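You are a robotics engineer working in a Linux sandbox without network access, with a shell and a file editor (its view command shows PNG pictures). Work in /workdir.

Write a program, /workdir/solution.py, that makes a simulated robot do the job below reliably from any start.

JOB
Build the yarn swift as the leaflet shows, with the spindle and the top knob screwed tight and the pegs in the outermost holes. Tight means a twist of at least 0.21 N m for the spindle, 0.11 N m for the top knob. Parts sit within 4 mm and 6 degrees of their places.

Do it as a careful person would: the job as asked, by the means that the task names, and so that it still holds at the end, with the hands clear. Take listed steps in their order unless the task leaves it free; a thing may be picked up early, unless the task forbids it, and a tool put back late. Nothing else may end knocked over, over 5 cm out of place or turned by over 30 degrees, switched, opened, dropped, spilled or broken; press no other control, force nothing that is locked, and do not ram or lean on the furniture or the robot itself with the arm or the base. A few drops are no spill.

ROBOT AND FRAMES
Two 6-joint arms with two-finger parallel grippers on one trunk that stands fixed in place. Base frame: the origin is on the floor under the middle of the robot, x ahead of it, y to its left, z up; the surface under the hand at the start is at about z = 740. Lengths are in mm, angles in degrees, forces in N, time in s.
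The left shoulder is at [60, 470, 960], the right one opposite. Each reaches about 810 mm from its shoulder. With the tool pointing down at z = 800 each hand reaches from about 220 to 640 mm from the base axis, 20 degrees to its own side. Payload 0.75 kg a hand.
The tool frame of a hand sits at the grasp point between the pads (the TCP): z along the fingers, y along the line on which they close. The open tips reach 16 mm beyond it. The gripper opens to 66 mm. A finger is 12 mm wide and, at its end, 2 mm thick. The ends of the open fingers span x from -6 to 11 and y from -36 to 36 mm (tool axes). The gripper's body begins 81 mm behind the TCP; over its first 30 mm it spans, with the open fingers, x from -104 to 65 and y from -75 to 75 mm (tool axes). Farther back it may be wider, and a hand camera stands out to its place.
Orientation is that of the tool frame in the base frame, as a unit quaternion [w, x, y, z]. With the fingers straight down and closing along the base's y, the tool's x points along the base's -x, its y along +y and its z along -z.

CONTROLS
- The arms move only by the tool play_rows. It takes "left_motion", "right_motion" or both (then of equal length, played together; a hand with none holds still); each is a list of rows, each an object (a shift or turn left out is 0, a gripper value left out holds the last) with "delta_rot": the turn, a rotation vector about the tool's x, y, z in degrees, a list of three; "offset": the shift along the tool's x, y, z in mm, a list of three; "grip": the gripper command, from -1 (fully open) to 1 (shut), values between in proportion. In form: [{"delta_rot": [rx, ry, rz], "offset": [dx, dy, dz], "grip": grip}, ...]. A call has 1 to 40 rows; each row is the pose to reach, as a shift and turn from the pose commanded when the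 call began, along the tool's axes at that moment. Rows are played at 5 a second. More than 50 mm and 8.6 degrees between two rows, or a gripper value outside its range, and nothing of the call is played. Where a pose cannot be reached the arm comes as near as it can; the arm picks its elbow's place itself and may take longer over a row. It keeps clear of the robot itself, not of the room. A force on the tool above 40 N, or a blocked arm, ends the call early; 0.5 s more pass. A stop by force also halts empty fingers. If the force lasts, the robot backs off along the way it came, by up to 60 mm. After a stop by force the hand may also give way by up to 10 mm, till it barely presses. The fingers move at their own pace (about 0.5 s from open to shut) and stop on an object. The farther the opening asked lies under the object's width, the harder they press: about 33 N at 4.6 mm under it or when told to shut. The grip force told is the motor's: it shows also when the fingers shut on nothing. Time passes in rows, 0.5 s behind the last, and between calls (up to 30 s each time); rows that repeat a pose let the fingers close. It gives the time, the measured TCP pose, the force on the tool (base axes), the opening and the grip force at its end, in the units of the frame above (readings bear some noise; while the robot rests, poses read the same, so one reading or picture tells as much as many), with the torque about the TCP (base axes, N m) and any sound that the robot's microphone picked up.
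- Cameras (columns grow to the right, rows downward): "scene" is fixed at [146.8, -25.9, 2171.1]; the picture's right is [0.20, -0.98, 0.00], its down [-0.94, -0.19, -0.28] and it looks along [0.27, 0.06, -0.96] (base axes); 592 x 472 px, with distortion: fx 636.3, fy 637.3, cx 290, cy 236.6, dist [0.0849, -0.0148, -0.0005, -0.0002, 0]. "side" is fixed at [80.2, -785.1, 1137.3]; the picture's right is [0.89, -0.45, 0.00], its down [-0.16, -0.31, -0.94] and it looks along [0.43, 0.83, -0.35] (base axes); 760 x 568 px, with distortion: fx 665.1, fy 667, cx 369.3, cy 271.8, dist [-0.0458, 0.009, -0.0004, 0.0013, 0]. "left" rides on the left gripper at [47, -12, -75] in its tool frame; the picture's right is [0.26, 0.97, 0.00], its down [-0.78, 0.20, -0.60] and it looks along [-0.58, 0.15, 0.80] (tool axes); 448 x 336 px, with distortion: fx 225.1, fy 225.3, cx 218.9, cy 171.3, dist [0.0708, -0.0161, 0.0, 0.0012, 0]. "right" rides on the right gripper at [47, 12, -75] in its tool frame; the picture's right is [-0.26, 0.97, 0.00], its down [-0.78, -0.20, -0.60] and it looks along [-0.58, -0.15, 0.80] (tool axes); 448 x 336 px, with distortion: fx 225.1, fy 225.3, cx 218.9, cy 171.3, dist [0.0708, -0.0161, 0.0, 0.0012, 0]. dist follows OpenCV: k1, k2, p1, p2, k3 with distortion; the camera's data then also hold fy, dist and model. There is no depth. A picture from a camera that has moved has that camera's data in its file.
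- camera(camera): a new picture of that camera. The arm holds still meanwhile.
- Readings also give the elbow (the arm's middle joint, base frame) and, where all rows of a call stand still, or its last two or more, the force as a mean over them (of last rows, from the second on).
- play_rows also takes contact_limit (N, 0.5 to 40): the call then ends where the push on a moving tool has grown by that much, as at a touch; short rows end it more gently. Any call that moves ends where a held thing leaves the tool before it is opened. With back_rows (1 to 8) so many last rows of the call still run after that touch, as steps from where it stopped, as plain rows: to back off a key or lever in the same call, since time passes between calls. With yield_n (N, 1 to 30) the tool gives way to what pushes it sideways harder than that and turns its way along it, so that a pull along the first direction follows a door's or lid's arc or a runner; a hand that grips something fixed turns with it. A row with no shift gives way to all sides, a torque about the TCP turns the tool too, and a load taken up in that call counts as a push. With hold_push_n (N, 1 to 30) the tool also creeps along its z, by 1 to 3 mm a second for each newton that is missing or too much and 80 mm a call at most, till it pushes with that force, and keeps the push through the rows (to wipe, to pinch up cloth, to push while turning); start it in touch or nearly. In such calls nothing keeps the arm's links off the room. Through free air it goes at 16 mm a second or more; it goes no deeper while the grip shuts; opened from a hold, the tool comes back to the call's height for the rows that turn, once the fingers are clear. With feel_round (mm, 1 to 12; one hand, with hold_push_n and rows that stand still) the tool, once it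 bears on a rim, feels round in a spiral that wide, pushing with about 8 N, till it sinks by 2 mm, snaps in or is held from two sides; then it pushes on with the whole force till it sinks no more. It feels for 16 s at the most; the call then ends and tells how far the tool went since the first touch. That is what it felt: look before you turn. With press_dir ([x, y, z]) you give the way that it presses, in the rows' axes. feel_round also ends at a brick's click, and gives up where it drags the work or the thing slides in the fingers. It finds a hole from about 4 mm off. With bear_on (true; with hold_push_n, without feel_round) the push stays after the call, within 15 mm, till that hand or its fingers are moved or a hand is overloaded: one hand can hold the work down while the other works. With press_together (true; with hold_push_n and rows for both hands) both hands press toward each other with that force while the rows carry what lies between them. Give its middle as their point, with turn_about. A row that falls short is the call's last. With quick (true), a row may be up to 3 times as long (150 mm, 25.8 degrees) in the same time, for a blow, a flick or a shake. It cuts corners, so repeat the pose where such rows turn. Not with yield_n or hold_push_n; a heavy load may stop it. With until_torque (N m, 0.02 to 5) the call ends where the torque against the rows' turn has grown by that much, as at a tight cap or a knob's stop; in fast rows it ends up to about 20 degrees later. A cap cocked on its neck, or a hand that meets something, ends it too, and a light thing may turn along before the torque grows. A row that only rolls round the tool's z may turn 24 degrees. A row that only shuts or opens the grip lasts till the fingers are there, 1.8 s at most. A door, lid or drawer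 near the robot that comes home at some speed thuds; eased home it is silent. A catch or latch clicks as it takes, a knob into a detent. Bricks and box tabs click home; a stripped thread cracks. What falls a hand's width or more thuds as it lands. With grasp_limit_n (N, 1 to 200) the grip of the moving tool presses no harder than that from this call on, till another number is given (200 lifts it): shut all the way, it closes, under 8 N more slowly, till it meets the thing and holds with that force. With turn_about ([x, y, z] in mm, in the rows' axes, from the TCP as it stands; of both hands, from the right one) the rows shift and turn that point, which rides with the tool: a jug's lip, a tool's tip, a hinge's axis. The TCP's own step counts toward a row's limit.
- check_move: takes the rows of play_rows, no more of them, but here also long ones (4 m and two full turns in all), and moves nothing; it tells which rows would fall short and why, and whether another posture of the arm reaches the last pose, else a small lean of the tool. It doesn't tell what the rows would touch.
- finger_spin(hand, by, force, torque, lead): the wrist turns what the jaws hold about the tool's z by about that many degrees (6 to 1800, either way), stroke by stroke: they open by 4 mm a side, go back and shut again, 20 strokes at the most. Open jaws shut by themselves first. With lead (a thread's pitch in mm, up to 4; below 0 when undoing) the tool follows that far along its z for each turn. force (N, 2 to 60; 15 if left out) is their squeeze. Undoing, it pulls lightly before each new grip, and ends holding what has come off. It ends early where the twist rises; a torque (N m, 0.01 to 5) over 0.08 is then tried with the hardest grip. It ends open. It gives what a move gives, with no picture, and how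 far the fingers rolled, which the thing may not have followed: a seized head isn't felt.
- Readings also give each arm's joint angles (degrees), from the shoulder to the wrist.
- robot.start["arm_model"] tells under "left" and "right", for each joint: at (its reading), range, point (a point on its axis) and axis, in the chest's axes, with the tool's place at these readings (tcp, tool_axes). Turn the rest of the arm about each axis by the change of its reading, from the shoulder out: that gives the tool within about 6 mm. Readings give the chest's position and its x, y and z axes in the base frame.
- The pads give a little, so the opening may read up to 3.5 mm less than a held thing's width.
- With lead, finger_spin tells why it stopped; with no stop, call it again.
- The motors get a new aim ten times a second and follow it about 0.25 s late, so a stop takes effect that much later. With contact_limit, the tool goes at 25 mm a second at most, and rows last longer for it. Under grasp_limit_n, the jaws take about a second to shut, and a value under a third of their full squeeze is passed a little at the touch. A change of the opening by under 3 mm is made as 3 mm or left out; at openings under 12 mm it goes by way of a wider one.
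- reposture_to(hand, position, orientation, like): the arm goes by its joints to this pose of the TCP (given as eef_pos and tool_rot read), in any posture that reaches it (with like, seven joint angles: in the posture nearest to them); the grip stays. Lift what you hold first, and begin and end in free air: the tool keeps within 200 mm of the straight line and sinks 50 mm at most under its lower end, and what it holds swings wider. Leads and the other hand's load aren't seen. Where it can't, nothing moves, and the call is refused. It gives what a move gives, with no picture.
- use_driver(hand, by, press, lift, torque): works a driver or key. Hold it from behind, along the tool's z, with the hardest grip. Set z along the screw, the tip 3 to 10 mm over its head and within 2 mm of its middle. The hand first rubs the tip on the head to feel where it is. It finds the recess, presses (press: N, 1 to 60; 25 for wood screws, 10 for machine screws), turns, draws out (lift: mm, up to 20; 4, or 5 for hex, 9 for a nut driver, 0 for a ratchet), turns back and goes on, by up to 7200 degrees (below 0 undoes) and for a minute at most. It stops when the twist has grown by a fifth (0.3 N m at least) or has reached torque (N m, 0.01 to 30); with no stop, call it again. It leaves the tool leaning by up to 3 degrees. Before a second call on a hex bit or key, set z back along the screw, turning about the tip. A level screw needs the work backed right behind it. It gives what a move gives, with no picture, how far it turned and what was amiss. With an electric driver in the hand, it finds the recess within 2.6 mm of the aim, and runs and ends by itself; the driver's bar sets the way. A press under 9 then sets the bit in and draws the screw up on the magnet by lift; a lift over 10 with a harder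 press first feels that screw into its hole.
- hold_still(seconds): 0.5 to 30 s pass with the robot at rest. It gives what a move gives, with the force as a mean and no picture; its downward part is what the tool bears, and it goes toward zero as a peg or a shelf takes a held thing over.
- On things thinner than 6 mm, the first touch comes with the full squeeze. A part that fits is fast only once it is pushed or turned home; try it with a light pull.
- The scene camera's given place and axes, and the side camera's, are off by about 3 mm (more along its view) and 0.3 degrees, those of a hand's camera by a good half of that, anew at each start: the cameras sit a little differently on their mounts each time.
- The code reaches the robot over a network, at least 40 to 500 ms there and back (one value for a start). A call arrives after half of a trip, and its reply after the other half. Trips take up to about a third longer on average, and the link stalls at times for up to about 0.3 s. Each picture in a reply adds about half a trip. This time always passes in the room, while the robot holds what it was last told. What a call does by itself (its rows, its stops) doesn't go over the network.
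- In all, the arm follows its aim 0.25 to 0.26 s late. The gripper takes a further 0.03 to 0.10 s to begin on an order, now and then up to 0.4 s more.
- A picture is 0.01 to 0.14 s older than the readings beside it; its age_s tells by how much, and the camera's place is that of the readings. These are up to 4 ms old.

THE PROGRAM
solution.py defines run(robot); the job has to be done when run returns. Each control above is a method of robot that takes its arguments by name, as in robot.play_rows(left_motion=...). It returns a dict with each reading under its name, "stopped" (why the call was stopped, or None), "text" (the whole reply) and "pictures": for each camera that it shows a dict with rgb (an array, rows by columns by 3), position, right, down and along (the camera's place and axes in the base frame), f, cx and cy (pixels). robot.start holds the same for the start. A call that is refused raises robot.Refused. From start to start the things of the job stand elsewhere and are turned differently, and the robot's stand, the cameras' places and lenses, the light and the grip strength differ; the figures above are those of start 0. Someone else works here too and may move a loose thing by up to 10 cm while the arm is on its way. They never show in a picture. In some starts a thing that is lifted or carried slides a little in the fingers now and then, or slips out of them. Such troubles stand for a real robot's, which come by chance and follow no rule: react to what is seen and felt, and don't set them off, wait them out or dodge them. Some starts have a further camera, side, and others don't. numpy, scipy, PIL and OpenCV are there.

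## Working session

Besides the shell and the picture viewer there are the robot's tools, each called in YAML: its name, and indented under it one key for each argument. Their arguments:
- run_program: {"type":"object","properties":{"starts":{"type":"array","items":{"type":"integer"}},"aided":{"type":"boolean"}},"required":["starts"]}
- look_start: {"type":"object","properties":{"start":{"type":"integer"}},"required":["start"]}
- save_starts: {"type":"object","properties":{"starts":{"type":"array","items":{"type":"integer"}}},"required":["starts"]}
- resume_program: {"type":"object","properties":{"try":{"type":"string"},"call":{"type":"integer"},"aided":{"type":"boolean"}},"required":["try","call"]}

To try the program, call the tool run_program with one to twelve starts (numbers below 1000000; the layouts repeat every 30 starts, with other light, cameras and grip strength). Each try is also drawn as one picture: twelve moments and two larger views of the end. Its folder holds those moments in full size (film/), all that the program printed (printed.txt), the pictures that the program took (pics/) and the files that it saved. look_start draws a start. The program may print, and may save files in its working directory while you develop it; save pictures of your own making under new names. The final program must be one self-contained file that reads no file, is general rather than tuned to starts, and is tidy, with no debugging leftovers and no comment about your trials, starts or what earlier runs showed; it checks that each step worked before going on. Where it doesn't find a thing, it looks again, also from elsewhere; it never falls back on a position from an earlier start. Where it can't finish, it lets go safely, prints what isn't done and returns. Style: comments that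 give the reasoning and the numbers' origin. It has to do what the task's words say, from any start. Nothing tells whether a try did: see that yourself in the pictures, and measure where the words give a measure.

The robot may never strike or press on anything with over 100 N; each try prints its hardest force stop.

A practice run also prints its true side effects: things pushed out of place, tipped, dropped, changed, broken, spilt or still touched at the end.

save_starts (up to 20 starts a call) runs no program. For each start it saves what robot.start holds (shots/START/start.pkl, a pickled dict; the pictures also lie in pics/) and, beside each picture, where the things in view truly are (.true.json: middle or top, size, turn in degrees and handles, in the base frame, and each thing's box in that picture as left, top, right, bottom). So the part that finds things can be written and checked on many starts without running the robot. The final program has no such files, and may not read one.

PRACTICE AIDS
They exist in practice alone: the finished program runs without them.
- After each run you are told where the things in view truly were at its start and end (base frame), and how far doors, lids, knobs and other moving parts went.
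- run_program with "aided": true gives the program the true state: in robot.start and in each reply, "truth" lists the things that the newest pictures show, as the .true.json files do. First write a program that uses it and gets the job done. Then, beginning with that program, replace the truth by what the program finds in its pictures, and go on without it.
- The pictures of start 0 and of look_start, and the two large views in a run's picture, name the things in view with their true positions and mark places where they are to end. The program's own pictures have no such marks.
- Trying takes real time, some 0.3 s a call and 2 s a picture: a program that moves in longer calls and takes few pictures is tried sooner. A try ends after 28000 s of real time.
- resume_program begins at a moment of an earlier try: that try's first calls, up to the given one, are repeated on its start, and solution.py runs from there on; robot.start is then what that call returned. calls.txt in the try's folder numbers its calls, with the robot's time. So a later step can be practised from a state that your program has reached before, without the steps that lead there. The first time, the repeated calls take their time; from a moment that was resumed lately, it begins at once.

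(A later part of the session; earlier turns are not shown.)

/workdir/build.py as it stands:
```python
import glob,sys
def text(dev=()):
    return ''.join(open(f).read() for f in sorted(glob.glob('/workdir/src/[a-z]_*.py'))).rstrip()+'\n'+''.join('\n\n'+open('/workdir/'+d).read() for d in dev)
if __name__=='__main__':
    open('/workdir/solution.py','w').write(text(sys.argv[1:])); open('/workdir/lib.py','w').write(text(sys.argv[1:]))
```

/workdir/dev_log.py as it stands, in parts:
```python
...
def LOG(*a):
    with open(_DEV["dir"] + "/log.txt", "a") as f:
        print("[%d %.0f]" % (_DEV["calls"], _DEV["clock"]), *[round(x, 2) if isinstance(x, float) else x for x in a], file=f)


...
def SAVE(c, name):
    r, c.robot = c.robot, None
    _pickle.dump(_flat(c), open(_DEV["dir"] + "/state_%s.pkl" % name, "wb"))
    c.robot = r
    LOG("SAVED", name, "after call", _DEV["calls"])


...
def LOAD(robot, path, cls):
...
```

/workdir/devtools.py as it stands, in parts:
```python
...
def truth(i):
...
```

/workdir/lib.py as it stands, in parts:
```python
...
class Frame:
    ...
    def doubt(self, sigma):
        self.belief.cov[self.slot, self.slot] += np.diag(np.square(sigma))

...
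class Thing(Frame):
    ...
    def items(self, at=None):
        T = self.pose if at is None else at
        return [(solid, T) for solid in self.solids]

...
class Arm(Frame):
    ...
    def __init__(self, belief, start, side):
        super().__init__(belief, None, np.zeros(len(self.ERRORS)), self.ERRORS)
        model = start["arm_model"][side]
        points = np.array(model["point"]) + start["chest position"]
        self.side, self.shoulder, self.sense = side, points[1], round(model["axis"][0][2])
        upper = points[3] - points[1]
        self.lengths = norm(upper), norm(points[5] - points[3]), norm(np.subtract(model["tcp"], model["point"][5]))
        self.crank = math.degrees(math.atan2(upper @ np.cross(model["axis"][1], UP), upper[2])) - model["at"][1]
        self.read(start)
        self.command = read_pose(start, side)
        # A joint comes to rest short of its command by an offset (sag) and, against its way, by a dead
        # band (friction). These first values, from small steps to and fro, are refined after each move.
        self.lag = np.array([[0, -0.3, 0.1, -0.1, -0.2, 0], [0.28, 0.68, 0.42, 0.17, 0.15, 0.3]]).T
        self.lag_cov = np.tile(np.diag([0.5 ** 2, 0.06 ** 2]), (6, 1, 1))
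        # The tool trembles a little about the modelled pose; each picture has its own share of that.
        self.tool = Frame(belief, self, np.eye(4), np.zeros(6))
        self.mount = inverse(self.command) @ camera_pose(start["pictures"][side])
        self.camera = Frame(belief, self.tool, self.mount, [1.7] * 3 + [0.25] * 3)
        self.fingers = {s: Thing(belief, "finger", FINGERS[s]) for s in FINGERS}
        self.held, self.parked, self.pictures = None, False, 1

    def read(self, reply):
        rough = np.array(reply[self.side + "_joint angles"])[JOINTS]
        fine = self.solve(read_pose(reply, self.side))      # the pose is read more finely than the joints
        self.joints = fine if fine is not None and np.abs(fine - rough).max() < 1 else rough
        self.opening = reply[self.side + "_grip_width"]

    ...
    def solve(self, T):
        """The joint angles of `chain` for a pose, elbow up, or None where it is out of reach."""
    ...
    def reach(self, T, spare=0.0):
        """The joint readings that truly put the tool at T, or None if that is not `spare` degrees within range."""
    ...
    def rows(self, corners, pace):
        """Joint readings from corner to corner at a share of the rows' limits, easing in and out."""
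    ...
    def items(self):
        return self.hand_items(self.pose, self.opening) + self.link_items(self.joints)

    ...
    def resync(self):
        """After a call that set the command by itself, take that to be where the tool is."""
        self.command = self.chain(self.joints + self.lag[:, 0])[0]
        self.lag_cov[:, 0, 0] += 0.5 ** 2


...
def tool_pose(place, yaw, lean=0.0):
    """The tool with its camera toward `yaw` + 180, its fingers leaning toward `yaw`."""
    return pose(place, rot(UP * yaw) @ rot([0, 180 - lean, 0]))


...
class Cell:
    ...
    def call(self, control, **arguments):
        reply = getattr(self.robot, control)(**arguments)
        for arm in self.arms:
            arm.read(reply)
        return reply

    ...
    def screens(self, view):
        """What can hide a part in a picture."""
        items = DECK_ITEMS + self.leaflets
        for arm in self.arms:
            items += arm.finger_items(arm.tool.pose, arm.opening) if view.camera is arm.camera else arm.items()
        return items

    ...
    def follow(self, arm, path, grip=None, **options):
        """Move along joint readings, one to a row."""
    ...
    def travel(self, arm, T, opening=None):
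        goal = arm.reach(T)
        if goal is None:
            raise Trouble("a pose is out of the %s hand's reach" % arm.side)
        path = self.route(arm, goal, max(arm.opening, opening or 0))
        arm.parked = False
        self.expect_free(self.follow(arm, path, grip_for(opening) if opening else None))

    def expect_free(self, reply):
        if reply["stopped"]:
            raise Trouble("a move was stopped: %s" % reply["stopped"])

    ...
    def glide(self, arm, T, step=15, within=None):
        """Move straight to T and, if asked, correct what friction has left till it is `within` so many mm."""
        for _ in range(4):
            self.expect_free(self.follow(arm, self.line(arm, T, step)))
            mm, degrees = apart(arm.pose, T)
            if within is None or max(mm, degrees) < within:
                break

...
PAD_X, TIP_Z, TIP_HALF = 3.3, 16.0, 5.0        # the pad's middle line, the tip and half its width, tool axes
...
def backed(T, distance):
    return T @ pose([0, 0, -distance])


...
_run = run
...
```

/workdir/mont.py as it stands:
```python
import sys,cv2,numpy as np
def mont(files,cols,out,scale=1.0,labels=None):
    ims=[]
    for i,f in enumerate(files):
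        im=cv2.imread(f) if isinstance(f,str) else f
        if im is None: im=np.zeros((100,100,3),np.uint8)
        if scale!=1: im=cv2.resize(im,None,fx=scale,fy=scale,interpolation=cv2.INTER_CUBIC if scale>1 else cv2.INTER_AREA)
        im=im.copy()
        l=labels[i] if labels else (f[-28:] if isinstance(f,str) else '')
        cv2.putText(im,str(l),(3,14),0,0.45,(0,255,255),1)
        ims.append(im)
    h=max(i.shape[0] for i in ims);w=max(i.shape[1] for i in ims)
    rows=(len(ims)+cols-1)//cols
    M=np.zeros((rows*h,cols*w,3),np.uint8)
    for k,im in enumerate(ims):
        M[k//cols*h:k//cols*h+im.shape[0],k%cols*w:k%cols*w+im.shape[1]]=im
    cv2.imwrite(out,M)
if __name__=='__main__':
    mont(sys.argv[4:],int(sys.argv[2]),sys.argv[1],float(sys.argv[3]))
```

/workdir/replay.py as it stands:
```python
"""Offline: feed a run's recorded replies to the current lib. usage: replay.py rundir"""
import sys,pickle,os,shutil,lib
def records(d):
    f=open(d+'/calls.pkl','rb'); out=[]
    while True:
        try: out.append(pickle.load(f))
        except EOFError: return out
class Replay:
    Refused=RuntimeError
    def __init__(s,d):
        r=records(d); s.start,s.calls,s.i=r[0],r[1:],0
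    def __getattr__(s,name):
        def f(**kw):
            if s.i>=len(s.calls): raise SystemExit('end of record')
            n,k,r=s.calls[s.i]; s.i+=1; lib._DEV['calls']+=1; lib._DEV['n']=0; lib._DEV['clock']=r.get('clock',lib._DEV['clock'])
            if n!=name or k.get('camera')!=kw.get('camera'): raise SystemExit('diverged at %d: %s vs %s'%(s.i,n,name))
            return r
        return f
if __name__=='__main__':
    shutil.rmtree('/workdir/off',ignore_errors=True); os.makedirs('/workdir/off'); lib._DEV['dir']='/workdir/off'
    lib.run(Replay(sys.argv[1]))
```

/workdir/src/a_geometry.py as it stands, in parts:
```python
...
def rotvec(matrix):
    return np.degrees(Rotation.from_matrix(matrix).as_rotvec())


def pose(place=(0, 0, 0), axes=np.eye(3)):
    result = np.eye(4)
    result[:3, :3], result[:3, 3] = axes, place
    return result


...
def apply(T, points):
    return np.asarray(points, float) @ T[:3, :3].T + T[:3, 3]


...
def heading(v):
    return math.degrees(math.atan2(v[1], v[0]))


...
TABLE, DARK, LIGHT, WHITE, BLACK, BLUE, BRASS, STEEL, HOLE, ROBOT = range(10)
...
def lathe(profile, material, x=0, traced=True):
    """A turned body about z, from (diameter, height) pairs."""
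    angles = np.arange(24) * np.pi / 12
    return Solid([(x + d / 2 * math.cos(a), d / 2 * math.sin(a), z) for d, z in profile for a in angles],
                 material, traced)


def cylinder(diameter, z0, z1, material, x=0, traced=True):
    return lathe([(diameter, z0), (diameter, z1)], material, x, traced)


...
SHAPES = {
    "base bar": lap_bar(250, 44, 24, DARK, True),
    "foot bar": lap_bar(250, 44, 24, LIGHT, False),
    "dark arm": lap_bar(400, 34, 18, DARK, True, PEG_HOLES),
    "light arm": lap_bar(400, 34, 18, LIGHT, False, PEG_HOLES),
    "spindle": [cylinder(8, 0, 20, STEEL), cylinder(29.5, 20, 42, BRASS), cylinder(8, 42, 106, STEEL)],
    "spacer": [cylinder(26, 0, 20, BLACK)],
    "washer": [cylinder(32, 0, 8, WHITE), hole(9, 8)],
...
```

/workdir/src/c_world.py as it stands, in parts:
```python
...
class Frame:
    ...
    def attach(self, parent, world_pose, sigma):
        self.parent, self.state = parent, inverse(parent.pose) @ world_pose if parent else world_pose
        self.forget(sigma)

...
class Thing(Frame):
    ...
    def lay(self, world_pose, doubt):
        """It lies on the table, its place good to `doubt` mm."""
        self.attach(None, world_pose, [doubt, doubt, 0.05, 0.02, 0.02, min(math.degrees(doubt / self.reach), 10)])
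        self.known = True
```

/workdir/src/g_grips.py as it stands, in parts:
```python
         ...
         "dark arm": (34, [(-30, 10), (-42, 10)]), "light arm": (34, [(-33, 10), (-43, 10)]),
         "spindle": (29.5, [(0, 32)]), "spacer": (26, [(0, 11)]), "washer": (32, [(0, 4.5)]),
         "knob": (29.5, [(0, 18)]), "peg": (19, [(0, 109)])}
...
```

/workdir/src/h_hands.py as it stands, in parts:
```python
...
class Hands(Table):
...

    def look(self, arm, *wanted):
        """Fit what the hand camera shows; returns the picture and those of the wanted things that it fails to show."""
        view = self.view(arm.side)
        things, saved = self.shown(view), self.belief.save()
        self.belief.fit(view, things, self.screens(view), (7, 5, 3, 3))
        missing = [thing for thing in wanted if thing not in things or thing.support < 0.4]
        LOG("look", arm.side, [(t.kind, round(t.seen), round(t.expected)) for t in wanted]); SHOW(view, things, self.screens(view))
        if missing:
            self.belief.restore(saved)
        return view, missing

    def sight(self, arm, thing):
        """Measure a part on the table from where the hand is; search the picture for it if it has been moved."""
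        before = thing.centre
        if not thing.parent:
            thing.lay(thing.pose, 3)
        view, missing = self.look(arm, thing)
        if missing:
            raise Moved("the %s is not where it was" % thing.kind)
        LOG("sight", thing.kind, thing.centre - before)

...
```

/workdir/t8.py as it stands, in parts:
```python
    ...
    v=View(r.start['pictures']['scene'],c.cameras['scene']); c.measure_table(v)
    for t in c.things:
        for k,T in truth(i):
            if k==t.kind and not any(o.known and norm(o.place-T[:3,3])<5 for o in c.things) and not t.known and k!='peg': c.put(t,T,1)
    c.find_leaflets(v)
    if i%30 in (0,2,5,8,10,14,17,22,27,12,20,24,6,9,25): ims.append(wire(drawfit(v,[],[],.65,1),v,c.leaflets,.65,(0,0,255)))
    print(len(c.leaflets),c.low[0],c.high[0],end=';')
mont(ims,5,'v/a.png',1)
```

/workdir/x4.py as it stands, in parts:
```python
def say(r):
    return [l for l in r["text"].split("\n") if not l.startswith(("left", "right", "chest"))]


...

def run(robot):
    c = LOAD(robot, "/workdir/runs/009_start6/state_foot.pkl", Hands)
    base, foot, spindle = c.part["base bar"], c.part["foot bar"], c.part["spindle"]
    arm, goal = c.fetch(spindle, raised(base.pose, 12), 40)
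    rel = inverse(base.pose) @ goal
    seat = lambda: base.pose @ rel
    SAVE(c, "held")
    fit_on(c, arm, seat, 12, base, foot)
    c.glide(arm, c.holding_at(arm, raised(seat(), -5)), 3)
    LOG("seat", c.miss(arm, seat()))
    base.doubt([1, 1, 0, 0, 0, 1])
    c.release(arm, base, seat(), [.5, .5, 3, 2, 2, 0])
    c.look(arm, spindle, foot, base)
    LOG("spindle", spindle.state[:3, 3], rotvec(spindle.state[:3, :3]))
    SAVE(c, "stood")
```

View /workdir/v/a.png

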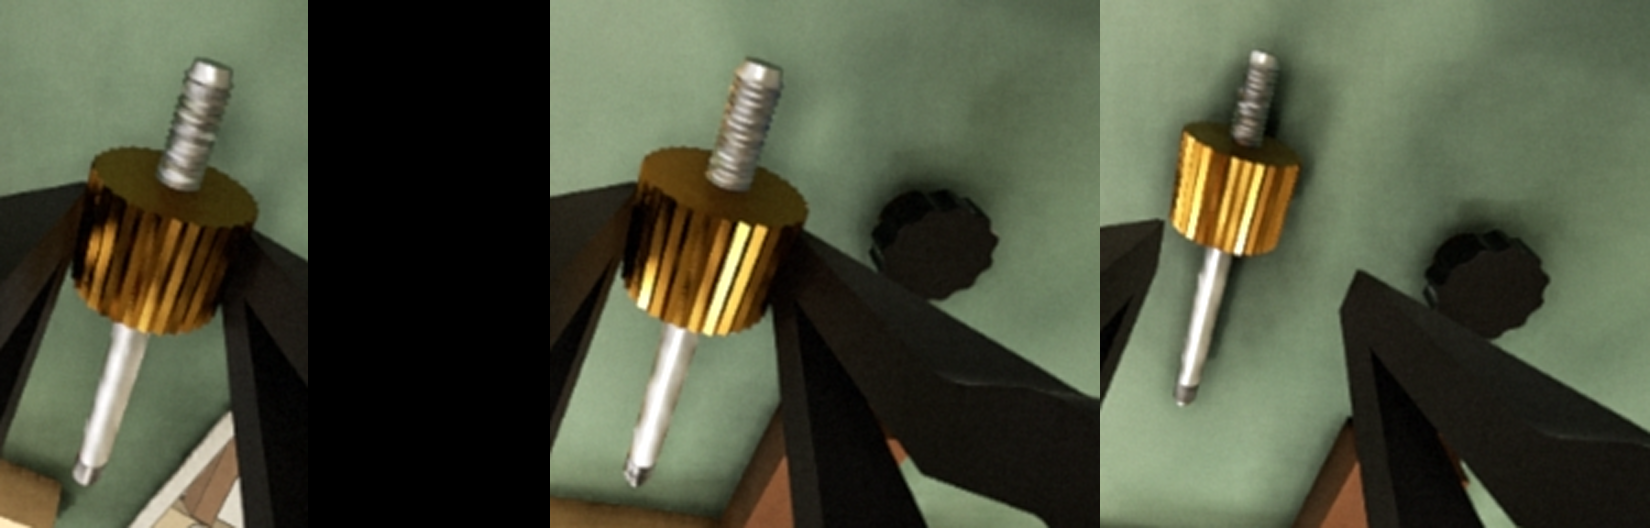

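```bash
cd /workdir && python3 - <<'EOF'
p='/workdir/src/a_geometry.py'; s=open(p).read()
s=s.replace('''    "spindle": [cylinder(8, 0, 20, STEEL), cylinder(29.5, 20, 42, BRASS), cylinder(8, 42, 106, STEEL)],
    "spacer": [cylinder(26, 0, 20, BLACK)],''','''    "spindle": [lathe([(5.5, 0), (8, 3), (8, 20)], STEEL), cylinder(29.5, 20, 42, BRASS),
                lathe([(8, 42), (8, 103), (5, 106)], STEEL)],
    "spacer": [cylinder(26, 0, 20, BLACK)],''')
open(p,'w').write(s)
p='/workdir/src/c_world.py'; s=open(p).read()
s=s.replace('''        """It lies on the table, its place good to `doubt` mm."""
        self.attach(None, world_pose, [doubt, doubt, 0.05, 0.02, 0.02, min(math.degrees(doubt / self.reach), 10)])
''','''        """It rests on the table, its place good to `doubt` mm; on its side it may also tip a little."""
        tip = 0.02 if abs(world_pose[2, 2]) > 0.9 else 1.5
        self.attach(None, world_pose, [doubt, doubt, 0.05 + tip / 3, tip, tip, min(math.degrees(doubt / self.reach), 10)])
''')
open(p,'w').write(s)
s=open('x4.py').read()
s=s.replace('''    base, foot, spindle = c.part''','''    for t in c.things:
        t.solids = SHAPES[t.kind]
    k, s = c.part["knob"], c.part["spacer"]
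    a, b = k.pose, s.pose
    k.lay(b, 3), s.lay(a, 3)
    base, foot, spindle = c.part''')
open('x4.py','w').write(s)
EOF
python3 build.py x4.py dev_log.py; python3 replay.py runs/010_start6; cat off/log.txt | cut -c1-200;  python3 mont.py v/a.png 3 0.7 off/fit*.jpg
```

```text
[65 0] fetch spindle inf None [400.   418.   754.75]
[67 151] look left [('spindle', 68, 105)]
[67 151] sight spindle [-0.23  0.09  0.02]
[69 154] look left [('spindle', 83, 125)]
[69 154] sight spindle [0.04 0.07 0.19]
[74 160] clasp spindle 29.2
[76 162] look left [('spindle', 97, 125)]
[76 162] in hand [ 0.8  -0.09  0.08] [-0.01 -0.77 -0.07]
[78 169] look left [('spindle', 88, 125)]
[83 176] down [-1.57 -0.34  0.11]
[86 180] look left [('spindle', 51, 111)]
[86 180] sight spindle [-4.08 -0.32  0.09]
[86 180] fetch spindle 4.45 ('left', 45.11092301141181) Noneend of record
```

View /workdir/v/a.png

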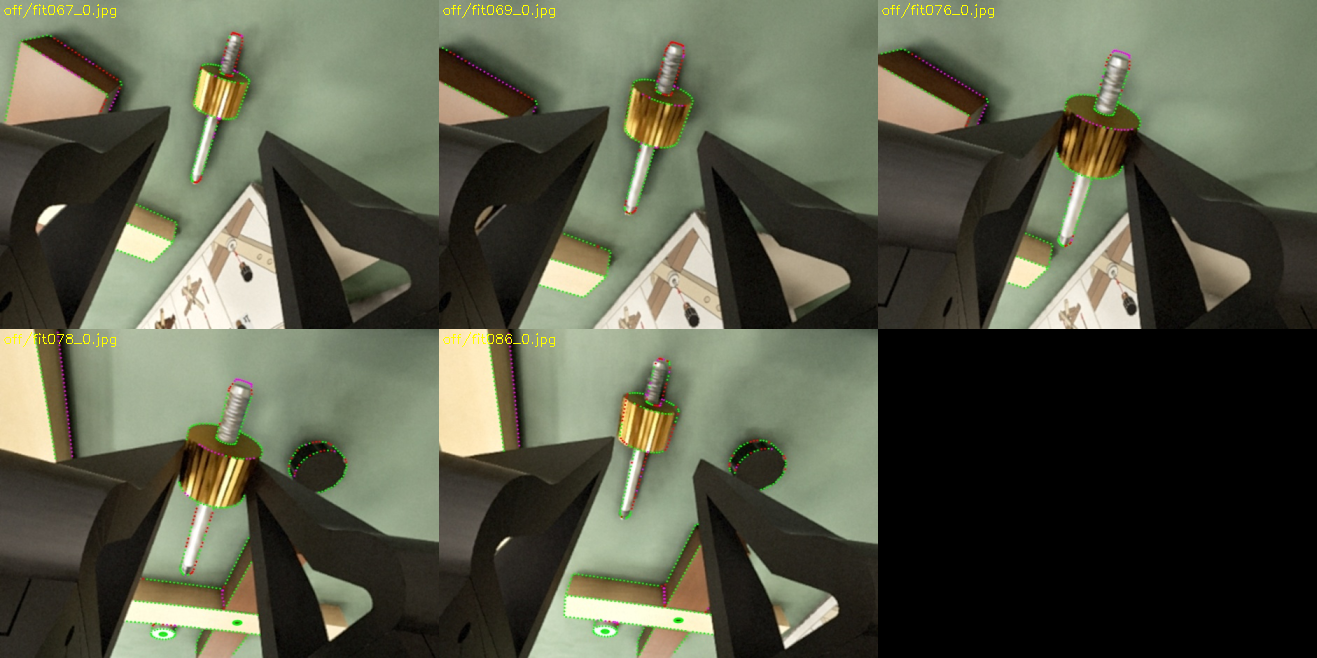

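```bash
cd /workdir && cat > t12.py <<'EOF'
import lib,sys,os,shutil,numpy as np
from lib import *
from replay import Replay
import replay
res=[]
def trial(z0,z1,z2,z3,d=8,D=29.5):
    lib.SHAPES['spindle']=[lathe([(5.5,z0),(d,z0+3),(d,z1)],STEEL),cylinder(D,z1,z2,BRASS),lathe([(d,z2),(d,z3-3),(5,z3)],STEEL)]
    out=[]
    lib.LOG=lambda *a: out.append(a[2][0][1]/a[2][0][2]) if a[0]=='look' else None
    lib.SHOW=lambda *a,**k:None
    try: lib._run(Replay('runs/010_start6'))
    except BaseException as e: pass
    print((z0,z1,z2,z3,d,D),np.round(out,3),np.mean(out[:4]).round(3))
for a in [(0,20,42,106),(1,20,42,106),(2,20,42,106),(3,20,42,106),(2,20,42,108),(2,20,42,104),(2,20,41,106),(2,20,43,106),(2,20,42,106,7.5),(2,20,42,106,8,30),(2,20,42,106,8,29)]: trial(*a)
EOF
python3 t12.py
```

```text
(0, 20, 42, 106, 8, 29.5) [0.65 0.66 0.78 0.7  0.46] 0.698
(1, 20, 42, 106, 8, 29.5) [0.66 0.69 0.78 0.75 0.46] 0.721
(2, 20, 42, 106, 8, 29.5) [0.66 0.73 0.81 0.78 0.44] 0.745
(3, 20, 42, 106, 8, 29.5) [0.66 0.7  0.8  0.72 0.4 ] 0.721
(2, 20, 42, 108, 8, 29.5) [0.66 0.75 0.82 0.77 0.42] 0.751
(2, 20, 42, 104, 8, 29.5) [0.65 0.71 0.8  0.81 0.42] 0.742
(2, 20, 41, 106, 8, 29.5) [0.59 0.61 0.75 0.72 0.44] 0.667
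(2, 20, 43, 106, 8, 29.5) [0.69 0.7  0.77 0.73 0.38] 0.722
(2, 20, 42, 106, 7.5, 29.5) [0.68 0.74 0.82 0.79 0.39] 0.754
(2, 20, 42, 106, 8, 30) [0.66 0.74 0.83 0.79 0.46] 0.755
(2, 20, 42, 106, 8, 29) [0.63 0.66 0.8  0.75 0.35] 0.713
```

```bash
cd /workdir && python3 - <<'EOF'
p='/workdir/src/a_geometry.py'; s=open(p).read()
s=s.replace('''    "spindle": [lathe([(5.5, 0), (8, 3), (8, 20)], STEEL), cylinder(29.5, 20, 42, BRASS),
                lathe([(8, 42), (8, 103), (5, 106)], STEEL)],''','''    "spindle": [lathe([(5.5, 0), (7.7, 3), (7.7, 18)], STEEL), cylinder(29.8, 18, 40, BRASS),
                lathe([(7.7, 40), (7.7, 103), (5, 106)], STEEL)],''')
open(p,'w').write(s)
p='/workdir/src/g_grips.py'; s=open(p).read()
s=s.replace('''(29.5, [(0, 32)])''','''(29.5, [(0, 30)])''')
open(p,'w').write(s)
p='/workdir/src/h_hands.py'; s=open(p).read()
s=s.replace('''    def look(self, arm, *wanted):''','''    def look(self, arm, *wanted, search=0):''')
s=s.replace('''self.screens(view), (7, 5, 3, 3))''','''self.screens(view), (7, 5, 3, 3), wanted, search)''')
s=s.replace('''            thing.lay(thing.pose, 3)
        view, missing = self.look(arm, thing)''','''            thing.lay(thing.pose, 5)
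        view, missing = self.look(arm, thing, search=16)''')
open(p,'w').write(s)
EOF
python3 build.py x4.py dev_log.py; python3 replay.py runs/010_start6; cat off/log.txt | cut -c1-200
```

```text
[65 0] fetch spindle inf None [400.  418.  754.9]
[67 151] look left [('spindle', 71, 103)]
[67 151] sight spindle [ 0.46 -1.64 -0.1 ]
[69 154] look left [('spindle', 93, 123)]
[69 154] sight spindle [0.07 0.03 0.07]
[74 160] clasp spindle 29.2
[76 162] look left [('spindle', 99, 121)]
[76 162] in hand [0.58 0.02 0.28] [-0.02 -0.59 -0.09]
[78 169] look left [('spindle', 93, 122)]
[83 176] down [-1.56 -2.47 -0.41]
[86 180] look left [('spindle', 74, 109)]
[86 180] sight spindle [-5.46 -2.26  0.03]
[86 180] fetch spindle 4.6 ('left', 44.79736535056932) Noneend of record
```

resume_program:
  try: "009_start6"
  call: 65

```text
start 6: the program ran to its end; ended at 218 s after 39 calls; force stops 0; side effects: none; picture: runs/011_start6/film.png
truly, at the start (base frame, mm): swift base bar middle [568.0, 96.0, 752.0], turned -96.0 degrees; swift foot bar middle [383.0, 363.0, 752.0], turned -84.0 degrees; spacer middle [229.0, 379.0, 750.0], turned 30.0 degrees; thick washer middle [496.0, -75.0, 744.0], turned 164.0 degrees; swift arm middle [265.0, -143.0, 749.0], turned 95.0 degrees; swift arm middle [297.0, 312.0, 749.0], turned -92.0 degrees; thick washer middle [406.0, 92.0, 744.0], turned 77.0 degrees; yarn peg middle [411.0, -124.0, 807.0], turned -102.0 degrees; yarn peg middle [401.0, -171.0, 807.0], turned -102.0 degrees; yarn peg middle [392.0, -217.0, 807.0], turned -102.0 degrees; yarn peg middle [382.0, -264.0, 807.0], turned -102.0 degrees; spindle middle [564.0, 322.0, 755.0], turned -69.0 degrees; top knob middle [468.0, 377.0, 752.0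], turned 153.0 degrees; peg block middle [396.0, -194.0, 755.0], turned -102.0 degrees; spindle block middle [468.0, 490.0, 754.0], turned -90.0 degrees; leaflet middle [759.0, 101.0, 873.0], turned -80.0 degrees
truly, at the end (base frame, mm): swift base bar middle [481.0, 179.0, 752.0], turned -90.0 degrees; swift foot bar middle [481.0, 179.0, 752.0], turned -180.0 degrees; spacer middle [229.0, 379.0, 750.0], turned 30.0 degrees; thick washer middle [496.0, -75.0, 744.0], turned 164.0 degrees; swift arm middle [265.0, -143.0, 749.0], turned 95.0 degrees; swift arm middle [297.0, 312.0, 749.0], turned -92.0 degrees; thick washer middle [406.0, 92.0, 744.0], turned 77.0 degrees; yarn peg middle [411.0, -124.0, 807.0], turned -102.0 degrees; yarn peg middle [401.0, -171.0, 807.0], turned -102.0 degrees; yarn peg middle [392.0, -217.0, 807.0], turned -102.0 degrees; yarn peg middle [382.0, -264.0, 807.0], turned -102.0 degrees; spindle middle [481.0, 179.0, 804.0], turned 45.0 degrees; leaflet middle [759.0, 101.0, 873.0], turned -80.0 degrees; spindle block middle [468.0, 490.0, 754.0], turned -90.0 degrees; cork brake ring middle [328.0, -580.0, 744.0], turned -90.0 degrees; yarn guide post middle [458.0, -590.0, 808.0], turned -90.0 degrees
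```

```bash
cd /workdir && cat runs/011_start6/log.txt | cut -c1-330; python3 mont.py v/a.png 3 0.7 $(ls runs/011_start6/fit*.jpg | tail -6)
```

```text
[65 0] fetch spindle inf None [400.  418.  754.9]
[67 151] look left [('spindle', 72, 103)]
[67 151] sight spindle [ 0.22 -1.64  0.  ]
[69 154] look left [('spindle', 87, 123)]
[69 154] sight spindle [ 0.32 -0.05 -0.01]
[74 160] clasp spindle 29.2
[76 162] look left [('spindle', 100, 121)]
[76 162] in hand [0.68 0.08 0.06] [ 0.01 -0.39  0.01]
[78 169] look left [('spindle', 96, 121)]
[80 173] down [-0.71 -1.19 -0.24]
[83 177] look left [('spindle', 72, 108)]
[83 177] sight spindle [ 3.04 -0.78  0.03]
[83 177] fetch spindle 4.56 ('left', 55.917840859410006) None
[86 188] look left [('spindle', 47, 87)]
[86 188] sight spindle [-0.61 -0.31 -0.37]
[88 190] look left [('spindle', 54, 106)]
[88 190] sight spindle [ 0.    1.35 -0.28]
[90 193] clasp spindle 28.4
[92 195] look left [('spindle', 61, 111)]
[92 195] in hand [-0.44  0.54  0.1 ] [-0.61 -0.1  -0.34]
[92 195] SAVED held after call 92
[94 204] look left [('spindle', 83, 122), ('base bar', 77, 102), ('foot bar', 47, 49)]
[96 206] look left [('spindle', 84, 126), ('base bar', 64, 87), ('foot bar', 67, 68)]
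[97 209] hover 7 [-0.35 -0.1   6.75] [ 0.04 -0.06 -0.07]
[98 210] hover 4 [-0.55 -0.21  2.76] [ 0.16  0.26 -0.07]
[99 211] hover 1.76 [ 0.22 -0.16  2.06] [0.13 0.16 0.12]
[100 213] entry [-0.5  -0.31 -5.92]
[101 214] seat [-1.05 -0.31  0.22]
[104 218] look left [('spindle', 54, 93), ('foot bar', 111, 120), ('base bar', 35, 57)]
[104 218] spindle [-0.05 -0.13 11.12] [ -0.37   0.11 -29.97]
[104 218] SAVED stood after call 104
[104 218] cpu 2.71
```

View /workdir/v/a.png

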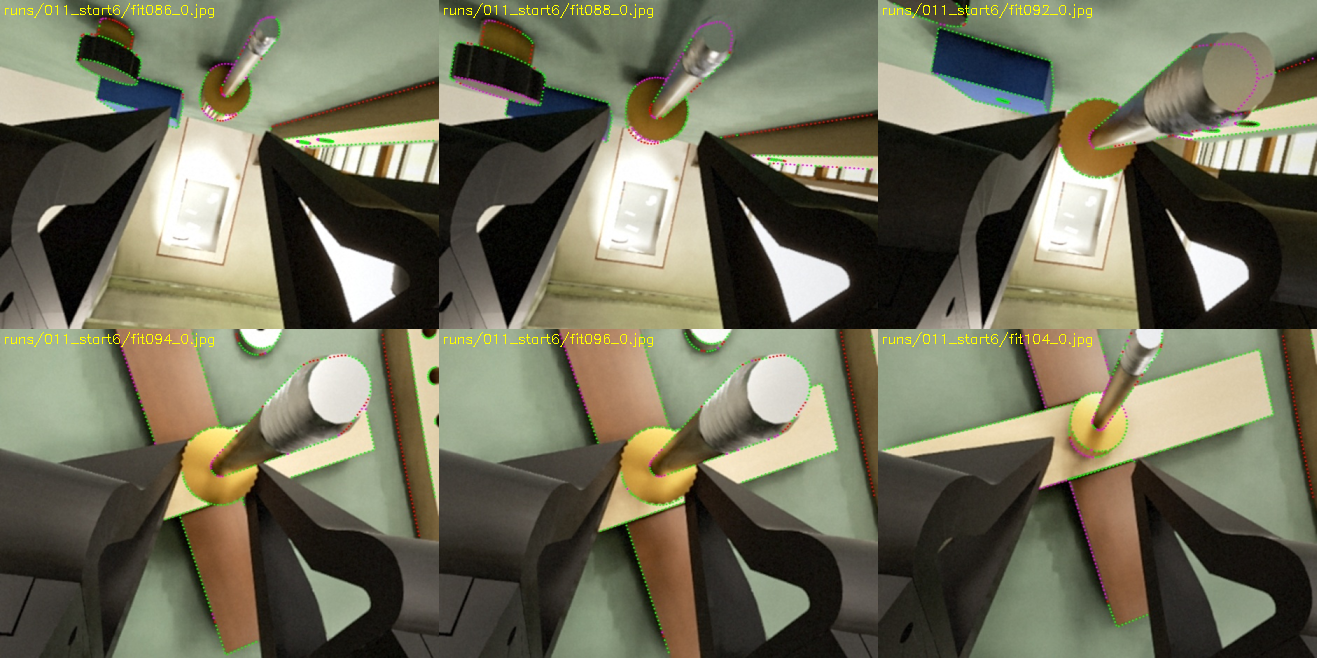

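```bash
cd /workdir && python3 - <<'EOF'
s=open('x4.py').read()
s=s[:s.index("def run(robot)")]
open('xlib.py','w').write(s+'''
def over(c, arm, thing, bite, yaw_hint=None):
    best = (np.inf,)
    for yaw in range(0, 360, 15):
        T = tool_pose(apply(thing.pose, [0, 0, bite]), yaw) @ pose([0, 0, 9 - TIP_Z])
        q = arm.solve(T)
        if q is not None:
            best = min(best, (abs(q[5]), yaw), key=first)
    return lambda: tool_pose(apply(thing.pose, [0, 0, bite]), best[1]) @ pose([0, 0, 9 - TIP_Z])


def twist(c, arm, **kw):
    before = arm.pose
    r = c.call("finger_spin", hand=arm.side, **kw)
    arm.resync()
    LOG("spin", kw, r["stopped"], say(r), {k: v for k, v in r.items() if k.startswith(arm.side) or not k.startswith(("left", "right", "chest", "text"))})
    LOG("moved", arm.pose[:3, 3] - before[:3, 3], rotvec(arm.pose[:3, :3] @ before[:3, :3].T))
    return r
''')
EOF
cat > x5.py <<'EOF'
def run(robot):
    c = LOAD(robot, "/workdir/runs/011_start6/state_stood.pkl", Hands)
    base, foot, spindle = c.part["base bar"], c.part["foot bar"], c.part["spindle"]
    arm = c.left
    aim = over(c, arm, spindle, 30)
    c.glide(arm, backed(arm.pose, 50))
    c.travel(arm, backed(aim(), 90), 42)
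    c.look(arm, spindle, foot, base)
    c.glide(arm, backed(aim(), 25))
    c.look(arm, spindle, foot, base)
    c.glide(arm, aim(), 8, 1.0)
    LOG(arm.joints, aim()[:3, 3] - arm.pose[:3, 3])
    SAVE(c, "over")
    for i in range(3):
        twist(c, arm, by=900, force=15, torque=0.3, lead=1.25)
        base.doubt([2, 2, 0, 0, 0, 5]); spindle.doubt([0, 0, 3, .5, .5, 0])
        c.look(arm, spindle, foot, base)
        LOG("spindle", spindle.state[:3, 3], rotvec(spindle.state[:3, :3]), base.place, heading(base.pose[:, 0]))
EOF
python3 build.py xlib.py x5.py dev_log.py
```

```text
(no output)
```

resume_program:
  try: "011_start6"
  call: 104

```text
start 6: the program ran to its end; ended at 341 s after 15 calls; force stops 0; side effects: ys foot is still touched; ys spindle is still touched; picture: runs/012_start6/film.png
truly, at the start (base frame, mm): swift base bar middle [568.0, 96.0, 752.0], turned -96.0 degrees; swift foot bar middle [383.0, 363.0, 752.0], turned -84.0 degrees; spacer middle [229.0, 379.0, 750.0], turned 30.0 degrees; thick washer middle [496.0, -75.0, 744.0], turned 164.0 degrees; swift arm middle [265.0, -143.0, 749.0], turned 95.0 degrees; swift arm middle [297.0, 312.0, 749.0], turned -92.0 degrees; thick washer middle [406.0, 92.0, 744.0], turned 77.0 degrees; yarn peg middle [411.0, -124.0, 807.0], turned -102.0 degrees; yarn peg middle [401.0, -171.0, 807.0], turned -102.0 degrees; yarn peg middle [392.0, -217.0, 807.0], turned -102.0 degrees; yarn peg middle [382.0, -264.0, 807.0], turned -102.0 degrees; spindle middle [564.0, 322.0, 755.0], turned -69.0 degrees; top knob middle [468.0, 377.0, 752.0], turned 153.0 degrees; peg block middle [396.0, -194.0, 755.0], turned -102.0 degrees; spindle block middle [468.0, 490.0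, 754.0], turned -90.0 degrees; leaflet middle [759.0, 101.0, 873.0], turned -80.0 degrees
truly, at the end (base frame, mm): swift base bar middle [479.0, 176.0, 752.0], turned -90.0 degrees; swift foot bar middle [480.0, 176.0, 752.0], turned 180.0 degrees; spacer middle [229.0, 379.0, 750.0], turned 30.0 degrees; thick washer middle [496.0, -75.0, 744.0], turned 164.0 degrees; swift arm middle [265.0, -143.0, 749.0], turned 95.0 degrees; swift arm middle [297.0, 312.0, 749.0], turned -92.0 degrees; thick washer middle [406.0, 92.0, 744.0], turned 77.0 degrees; yarn peg middle [411.0, -124.0, 807.0], turned -102.0 degrees; yarn peg middle [401.0, -171.0, 807.0], turned -102.0 degrees; yarn peg middle [392.0, -217.0, 807.0], turned -102.0 degrees; yarn peg middle [382.0, -264.0, 807.0], turned -102.0 degrees; spindle middle [479.0, 176.0, 804.0], turned -106.0 degrees; top knob middle [468.0, 377.0, 752.0], turned 153.0 degrees; leaflet middle [759.0, 101.0, 873.0], turned -80.0 degrees; spindle block middle [468.0, 490.0, 754.0], turned -90.0 degrees; cork brake ring middle [328.0, -580.0, 744.0], turned -90.0 degrees
```

```bash
cd /workdir && cat runs/012_start6/log.txt | cut -c1-1100; python3 mont.py v/a.png 3 0.7 $(ls runs/012_start6/fit*.jpg | tail -6)
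```

```text
[107 226] look left [('spindle', 39, 56), ('foot bar', 93, 94), ('base bar', 107, 118)]
[109 228] look left [('spindle', 69, 115), ('foot bar', 74, 85), ('base bar', 102, 135)]
[113 234] [34.16 43.61 75.62  1.58 60.91  2.43] [-0.03  0.64 -0.95]
[113 234] SAVED over after call 113
[114 263] STOPPED finger_spin the arm has no room for the strokes
[114 263] spin {'by': 900, 'force': 15, 'torque': 0.3, 'lead': 1.25} the arm has no room for the strokes ['clock: 262.8', 'fingers rolled: 153.0', 'strokes: 5', 'stopped: the arm has no room for the strokes'] {'stopped': 'the arm has no room for the strokes', 'clock': 262.8, 'left_eef_pos': [479.7, 179.6, 789.3], 'left_tool_rot': [0.005, 0.967, -0.253, -0.004], 'left_contact_force': [-0.2, 1.1, 0.5], 'left_torque': [-0.22, 0.11, -0.02], 'left_grip_width': 28.8, 'left_gripper_force': 12.7, 'left_joint angles': [34.4, 43.6, 0.0, 75.8, 0.8, 60.8, -175.3], 'left_elbow': [265.9, 329.1, 1136.0], 'fingers rolled': 153.0, 'strokes': 5, 'pictures': {}}
[114 263] moved [-0.65  0.67 -0.64] [   0.62    1.32 -178.36]
[115 263] look left [('spindle', 81, 122), ('foot bar', 66, 67), ('base bar', 92, 116)]
[115 263] spindle [ 0.17  0.03 11.21] [  0.11  -0.02 -29.97] [480.14 178.99 739.99] 89.5
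[116 288] STOPPED finger_spin the arm has no room for the strokes
[116 288] spin {'by': 900, 'force': 15, 'torque': 0.3, 'lead': 1.25} the arm has no room for the strokes ['clock: 288.2', 'fingers rolled: 3.0', 'strokes: 3', 'stopped: the arm has no room for the strokes'] {'stopped': 'the arm has no room for the strokes', 'clock': 288.2, 'left_eef_pos': [479.1, 178.9, 789.9], 'left_tool_rot': [-0.002, 0.965, -0.261, -0.002], 'left_contact_force': [-0.1, 2.0, 0.2], 'left_torque': [-0.21, 0.06, 0.03], 'left_grip_width': 28.8, 'left_gripper_force': 12.7, 'left_joint angles': [34.9, 43.6, 0.0, 75.8, -0.2, 61.0, -175.3], 'left_elbow': [265.1, 326.8, 1136.0], 'fingers rolled': 3.0, 'strokes': 3, 'pictures': {}}
[116 288] moved [-0.58 -0.34  0.37] [ 0.65 -0.51 -0.94]
[117 288] look left [('spindle', 76, 119), ('foot bar', 66, 66), ('base bar', 92, 116)]
[117 288] spindle [ 0.35  0.37 11.34] [  0.54  -0.11 -29.97] [479.53 178.54 739.99] 89.63
[118 340] STOPPED finger_spin the arm has no room for the strokes
[118 340] spin {'by': 900, 'force': 15, 'torque': 0.3, 'lead': 1.25} the arm has no room for the strokes ['clock: 340.3', 'fingers rolled: 3.0', 'strokes: 3', 'stopped: the arm has no room for the strokes'] {'stopped': 'the arm has no room for the strokes', 'clock': 340.3, 'left_eef_pos': [479.2, 176.3, 781.2], 'left_tool_rot': [-0.011, 0.964, -0.267, -0.01], 'left_contact_force': [2.8, -2.0, 5.7], 'left_torque': [-0.07, 0.22, 0.15], 'left_grip_width': 28.8, 'left_gripper_force': 13.0, 'left_joint angles': [35.3, 45.5, 0.0, 73.9, -0.9, 62.0, -175.3], 'left_elbow': [268.9, 321.9, 1128.1], 'fingers rolled': 3.0, 'strokes': 3, 'pictures': {}}
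[118 340] moved [ 0.18 -2.38 -8.6 ] [ 1.15  0.52 -0.67]
[119 340] look left [('spindle', 80, 113), ('foot bar', 62, 66), ('base bar', 80, 105)]
[119 340] spindle [ 0.31  0.54 11.09] [  0.71  -0.02 -29.97] [479.07 176.41 739.99] 89.56
[119 340] cpu 1.04
```

```bash
cd /workdir && python3 - <<'EOF'
s=open('xlib.py').read()
s=s.replace('''LOG("spin", kw, r["stopped"], say(r), {k: v for k, v in r.items() if k.startswith(arm.side) or not k.startswith(("left", "right", "chest", "text"))})''','''LOG("spin", kw, say(r), arm.joints, arm.opening, r[arm.side + "_torque"], r[arm.side + "_contact_force"])''')
open('xlib.py','w').write(s)
from replay import records
r=records('runs/012_start6')
print(r[9][2]['text']); print(r[10][2]['text'])
print(r[0]['arm_model']['left']['range'])
EOF
cat > x5.py <<'EOF'
def run(robot):
    c = LOAD(robot, "/workdir/runs/012_start6/state_over.pkl", Hands)
    base, foot, spindle = c.part["base bar"], c.part["foot bar"], c.part["spindle"]
    arm = c.left
    for by in (60, 60, 120, 200):
        twist(c, arm, by=by, force=15, torque=0.3, lead=1.25)
    base.doubt([2, 2, 0, 0, 0, 5]); spindle.doubt([0, 0, 3, .5, .5, 0])
    c.look(arm, spindle, foot, base)
    LOG("spindle", spindle.state[:3, 3], rotvec(spindle.state[:3, :3]), base.place, heading(base.pose[:, 0]))
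EOF
python3 build.py xlib.py x5.py dev_log.py
```

```text
clock: 234.1
left_eef_pos: [480.4, 178.9, 790.0]
left_tool_rot: [-0.005, 0.267, 0.964, -0.011]
left_contact_force: [4.9, -2.6, -0.3]
left_torque: [0.13, 0.07, 0.04]
left_grip_width: 42.5
left_gripper_force: 0.2
left_joint angles: [34.1, 43.6, 0.0, 75.7, 1.6, 60.9, 2.3]
left_elbow: [267.0, 330.2, 1136.0]
right_eef_pos: [269.7, -643.0, 1068.8]
right_tool_rot: [0.011, 0.339, 0.941, 0.006]
right_contact_force: [-0.2, 0.2, 0.4]
right_torque: [-0.02, 0.01, 0.03]
right_grip_width: 66.1
right_gripper_force: 0.0
right_joint angles: [-40.4, -17.1, 0.0, 106.3, 1.1, 89.9, -0.7]
right_elbow: [36.0, -450.0, 1264.0]
left joints allow a turn about the tool's z of: [170.0, -170.0]
chest position: [-0.0, 0.0, 960.1]
chest axes: [[1.0, 0.0, 0.0], [0.0, 1.0, 0.0], [0.0, 0.0, 1.0]]
clock: 262.8
left_eef_pos: [479.7, 179.6, 789.3]
left_tool_rot: [0.005, 0.967, -0.253, -0.004]
left_contact_force: [-0.2, 1.1, 0.5]
left_torque: [-0.22, 0.11, -0.02]
left_grip_width: 28.8
left_gripper_force: 12.7
left_joint angles: [34.4, 43.6, 0.0, 75.8, 0.8, 60.8, -175.3]
left_elbow: [265.9, 329.1, 1136.0]
right_eef_pos: [269.7, -643.0, 1068.8]
right_tool_rot: [0.011, 0.339, 0.941, 0.006]
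right_contact_force: [0.8, 0.5, 0.5]
right_torque: [0.0, 0.0, 0.0]
right_grip_width: 66.1
right_gripper_force: 0.0
right_joint angles: [-40.4, -17.1, 0.0, 106.3, 1.1, 89.9, -0.7]
right_elbow: [36.0, -450.0, 1264.0]
chest position: [-0.0, 0.0, 960.1]
chest axes: [[1.0, 0.0, 0.0], [0.0, 1.0, 0.0], [0.0, 0.0, 1.0]]
fingers rolled: 153.0
strokes: 5
stopped: the arm has no room for the strokes
[[-175.0, 175.0], [-104.0, 70.0], [0.0, 0.0], [2.0, 178.0], [-175.0, 175.0], [-105.0, 126.0], [-175.0, 175.0]]
```

resume_program:
  try: "012_start6"
  call: 113

```text
start 6: the program ran to its end; ended at 323 s after 5 calls; force stops 0; side effects: ys spindle is still touched; picture: runs/013_start6/film.png
truly, at the start (base frame, mm): swift base bar middle [568.0, 96.0, 752.0], turned -96.0 degrees; swift foot bar middle [383.0, 363.0, 752.0], turned -84.0 degrees; spacer middle [229.0, 379.0, 750.0], turned 30.0 degrees; thick washer middle [496.0, -75.0, 744.0], turned 164.0 degrees; swift arm middle [265.0, -143.0, 749.0], turned 95.0 degrees; swift arm middle [297.0, 312.0, 749.0], turned -92.0 degrees; thick washer middle [406.0, 92.0, 744.0], turned 77.0 degrees; yarn peg middle [411.0, -124.0, 807.0], turned -102.0 degrees; yarn peg middle [401.0, -171.0, 807.0], turned -102.0 degrees; yarn peg middle [392.0, -217.0, 807.0], turned -102.0 degrees; yarn peg middle [382.0, -264.0, 807.0], turned -102.0 degrees; spindle middle [564.0, 322.0, 755.0], turned -69.0 degrees; top knob middle [468.0, 377.0, 752.0], turned 153.0 degrees; peg block middle [396.0, -194.0, 755.0], turned -102.0 degrees; spindle block middle [468.0, 490.0, 754.0], turned -90.0 degrees; leaflet middle [759.0, 101.0, 873.0], turned -80.0 degrees
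truly, at the end (base frame, mm): swift base bar middle [479.0, 179.0, 752.0], turned -90.0 degrees; swift foot bar middle [480.0, 179.0, 752.0], turned 180.0 degrees; spacer middle [229.0, 379.0, 750.0], turned 30.0 degrees; thick washer middle [496.0, -75.0, 744.0], turned 164.0 degrees; swift arm middle [265.0, -143.0, 749.0], turned 95.0 degrees; swift arm middle [297.0, 312.0, 749.0], turned -92.0 degrees; thick washer middle [406.0, 92.0, 744.0], turned 77.0 degrees; yarn peg middle [411.0, -124.0, 807.0], turned -102.0 degrees; yarn peg middle [401.0, -171.0, 807.0], turned -102.0 degrees; yarn peg middle [392.0, -217.0, 807.0], turned -102.0 degrees; yarn peg middle [382.0, -264.0, 807.0], turned -102.0 degrees; spindle middle [479.0, 179.0, 804.0], turned -105.0 degrees; top knob middle [468.0, 377.0, 752.0], turned 153.0 degrees; leaflet middle [759.0, 101.0, 873.0], turned -80.0 degrees; spindle block middle [468.0, 490.0, 754.0], turned -90.0 degrees; cork brake ring middle [328.0, -580.0, 744.0], turned -90.0 degrees
```

```bash
cd /workdir && cat runs/013_start6/log.txt | cut -c1-400
```

```text
[114 241] spin {'by': 60, 'force': 15, 'torque': 0.3, 'lead': 1.25} ['clock: 241.2', 'fingers rolled: 60.0', 'strokes: 1'] [ 34.2   43.56  75.84   1.57  60.77 -57.54] 44.6 [0.02, -0.07, 0.07] [0.7, -0.7, -0.8]
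[114 241] moved [-0.7  0.1 -0.5] [  0.04   0.15 -60.01]
[115 248] spin {'by': 60, 'force': 15, 'torque': 0.3, 'lead': 1.25} ['clock: 248.2', 'fingers rolled: 60.0', 'strokes: 1'] [  34.23   43.6    75.82    1.69   60.82 -117.53] 44.6 [-0.03, -0.1, 0.08] [0.7, -0.8, -0.9]
[115 248] moved [-0.51 -0.39 -0.31] [ -0.08   0.23 -59.95]
[116 274] STOPPED finger_spin the arm has no room for the strokes
[116 274] spin {'by': 120, 'force': 15, 'torque': 0.3, 'lead': 1.25} ['clock: 274.1', 'fingers rolled: 33.0', 'strokes: 4', 'stopped: the arm has no room for the strokes'] [  34.5    43.58   75.86    0.75   60.7  -175.19] 28.6 [-0.32, 0.0, -0.02] [-0.4, 1.3, -0.2]
[116 274] moved [0.45 0.15 0.07] [  0.74  -0.11 -58.4 ]
[117 323] STOPPED finger_spin the arm has no room for the strokes
[117 323] spin {'by': 200, 'force': 15, 'torque': 0.3, 'lead': 1.25} ['clock: 322.7', 'fingers rolled: 3.0', 'strokes: 3', 'stopped: the arm has no room for the strokes'] [  34.58   45.22   74.34    0.57   61.84 -175.36] 28.6 [0.16, 0.01, 0.04] [1.4, -1.1, 0.6]
[117 323] moved [ 0.15 -0.16 -7.81] [ 0.87  0.95 -0.31]
[118 323] look left [('spindle', 74, 114), ('foot bar', 63, 66), ('base bar', 84, 109)]
[118 323] spindle [ 0.21 -0.07 11.33] [ -0.01  -0.08 -29.97] [479.03 178.75 739.99] 89.71
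[118 323] cpu 0.27
```

```bash
cd /workdir && cat >> xlib.py <<'EOF'


def wind_back(c, arm, place, to=155):
    q = arm.joints.copy()
    q[5] = -arm.sense * to
    T = arm.truth(q)[0]
    T = tool_pose(place, heading(-T[:3, 0]))
    goal = arm.reach(T, -5)
    c.expect_free(c.follow(arm, arm.rows([arm.joints, goal], 1.0)))
    LOG("back", arm.pose[:3, 3] - place, arm.joints, arm.opening)
EOF
cat > x5.py <<'EOF'
def run(robot):
    c = LOAD(robot, "/workdir/runs/012_start6/state_over.pkl", Hands)
    base, foot, spindle = c.part["base bar"], c.part["foot bar"], c.part["spindle"]
    arm = c.left
    for i in range(7):
        wind_back(c, arm, apply(spindle.pose, [0, 0, 38]))
        r = twist(c, arm, by=280, force=15, torque=0.3, lead=1.25)
        base.doubt([2, 2, 0, 0, 0, 5]); spindle.doubt([0, 0, 2, .5, .5, 0])
        c.look(arm, spindle, foot, base)
        LOG("spindle", spindle.state[:3, 3], rotvec(spindle.state[:3, :3]), base.place, heading(base.pose[:, 0]))
        SAVE(c, "spin%d" % i)
        if r["stopped"]:
            break
EOF
python3 build.py xlib.py x5.py dev_log.py; python3 -c "
from devtools import *
c=LOAD(None,'/workdir/runs/012_start6/state_over.pkl',Hands); print(c.left.sense,c.right.sense)"
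```

```text
-1 1
```

resume_program:
  try: "012_start6"
  call: 113

```text
start 6: the program ran to its end; ended at 374 s after 27 calls; force stops 0; side effects: none; picture: runs/014_start6/film.png
truly, at the start (base frame, mm): swift base bar middle [568.0, 96.0, 752.0], turned -96.0 degrees; swift foot bar middle [383.0, 363.0, 752.0], turned -84.0 degrees; spacer middle [229.0, 379.0, 750.0], turned 30.0 degrees; thick washer middle [496.0, -75.0, 744.0], turned 164.0 degrees; swift arm middle [265.0, -143.0, 749.0], turned 95.0 degrees; swift arm middle [297.0, 312.0, 749.0], turned -92.0 degrees; thick washer middle [406.0, 92.0, 744.0], turned 77.0 degrees; yarn peg middle [411.0, -124.0, 807.0], turned -102.0 degrees; yarn peg middle [401.0, -171.0, 807.0], turned -102.0 degrees; yarn peg middle [392.0, -217.0, 807.0], turned -102.0 degrees; yarn peg middle [382.0, -264.0, 807.0], turned -102.0 degrees; spindle middle [564.0, 322.0, 755.0], turned -69.0 degrees; top knob middle [468.0, 377.0, 752.0], turned 153.0 degrees; peg block middle [396.0, -194.0, 755.0], turned -102.0 degrees; spindle block middle [468.0, 490.0, 754.0], turned -90.0 degrees; leaflet middle [759.0, 101.0, 873.0], turned -80.0 degrees
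truly, at the end (base frame, mm): swift base bar middle [482.0, 179.0, 752.0], turned 143.0 degrees; swift foot bar middle [482.0, 179.0, 752.0], turned 54.0 degrees; spacer middle [229.0, 379.0, 750.0], turned 30.0 degrees; thick washer middle [496.0, -75.0, 744.0], turned 164.0 degrees; swift arm middle [265.0, -143.0, 749.0], turned 95.0 degrees; swift arm middle [297.0, 312.0, 749.0], turned -92.0 degrees; thick washer middle [341.0, 149.0, 744.0], turned 67.0 degrees; yarn peg middle [411.0, -124.0, 807.0], turned -102.0 degrees; yarn peg middle [401.0, -171.0, 807.0], turned -102.0 degrees; yarn peg middle [392.0, -217.0, 807.0], turned -102.0 degrees; yarn peg middle [382.0, -264.0, 807.0], turned -102.0 degrees; spindle middle [482.0, 179.0, 798.0], turned -109.0 degrees; top knob middle [468.0, 377.0, 752.0], turned 153.0 degrees; leaflet middle [759.0, 101.0, 873.0], turned -80.0 degrees; spindle block middle [468.0, 490.0, 754.0], turned -90.0 degrees; cork brake ring middle [328.0, -580.0, 744.0], turned -90.0 degrees
```

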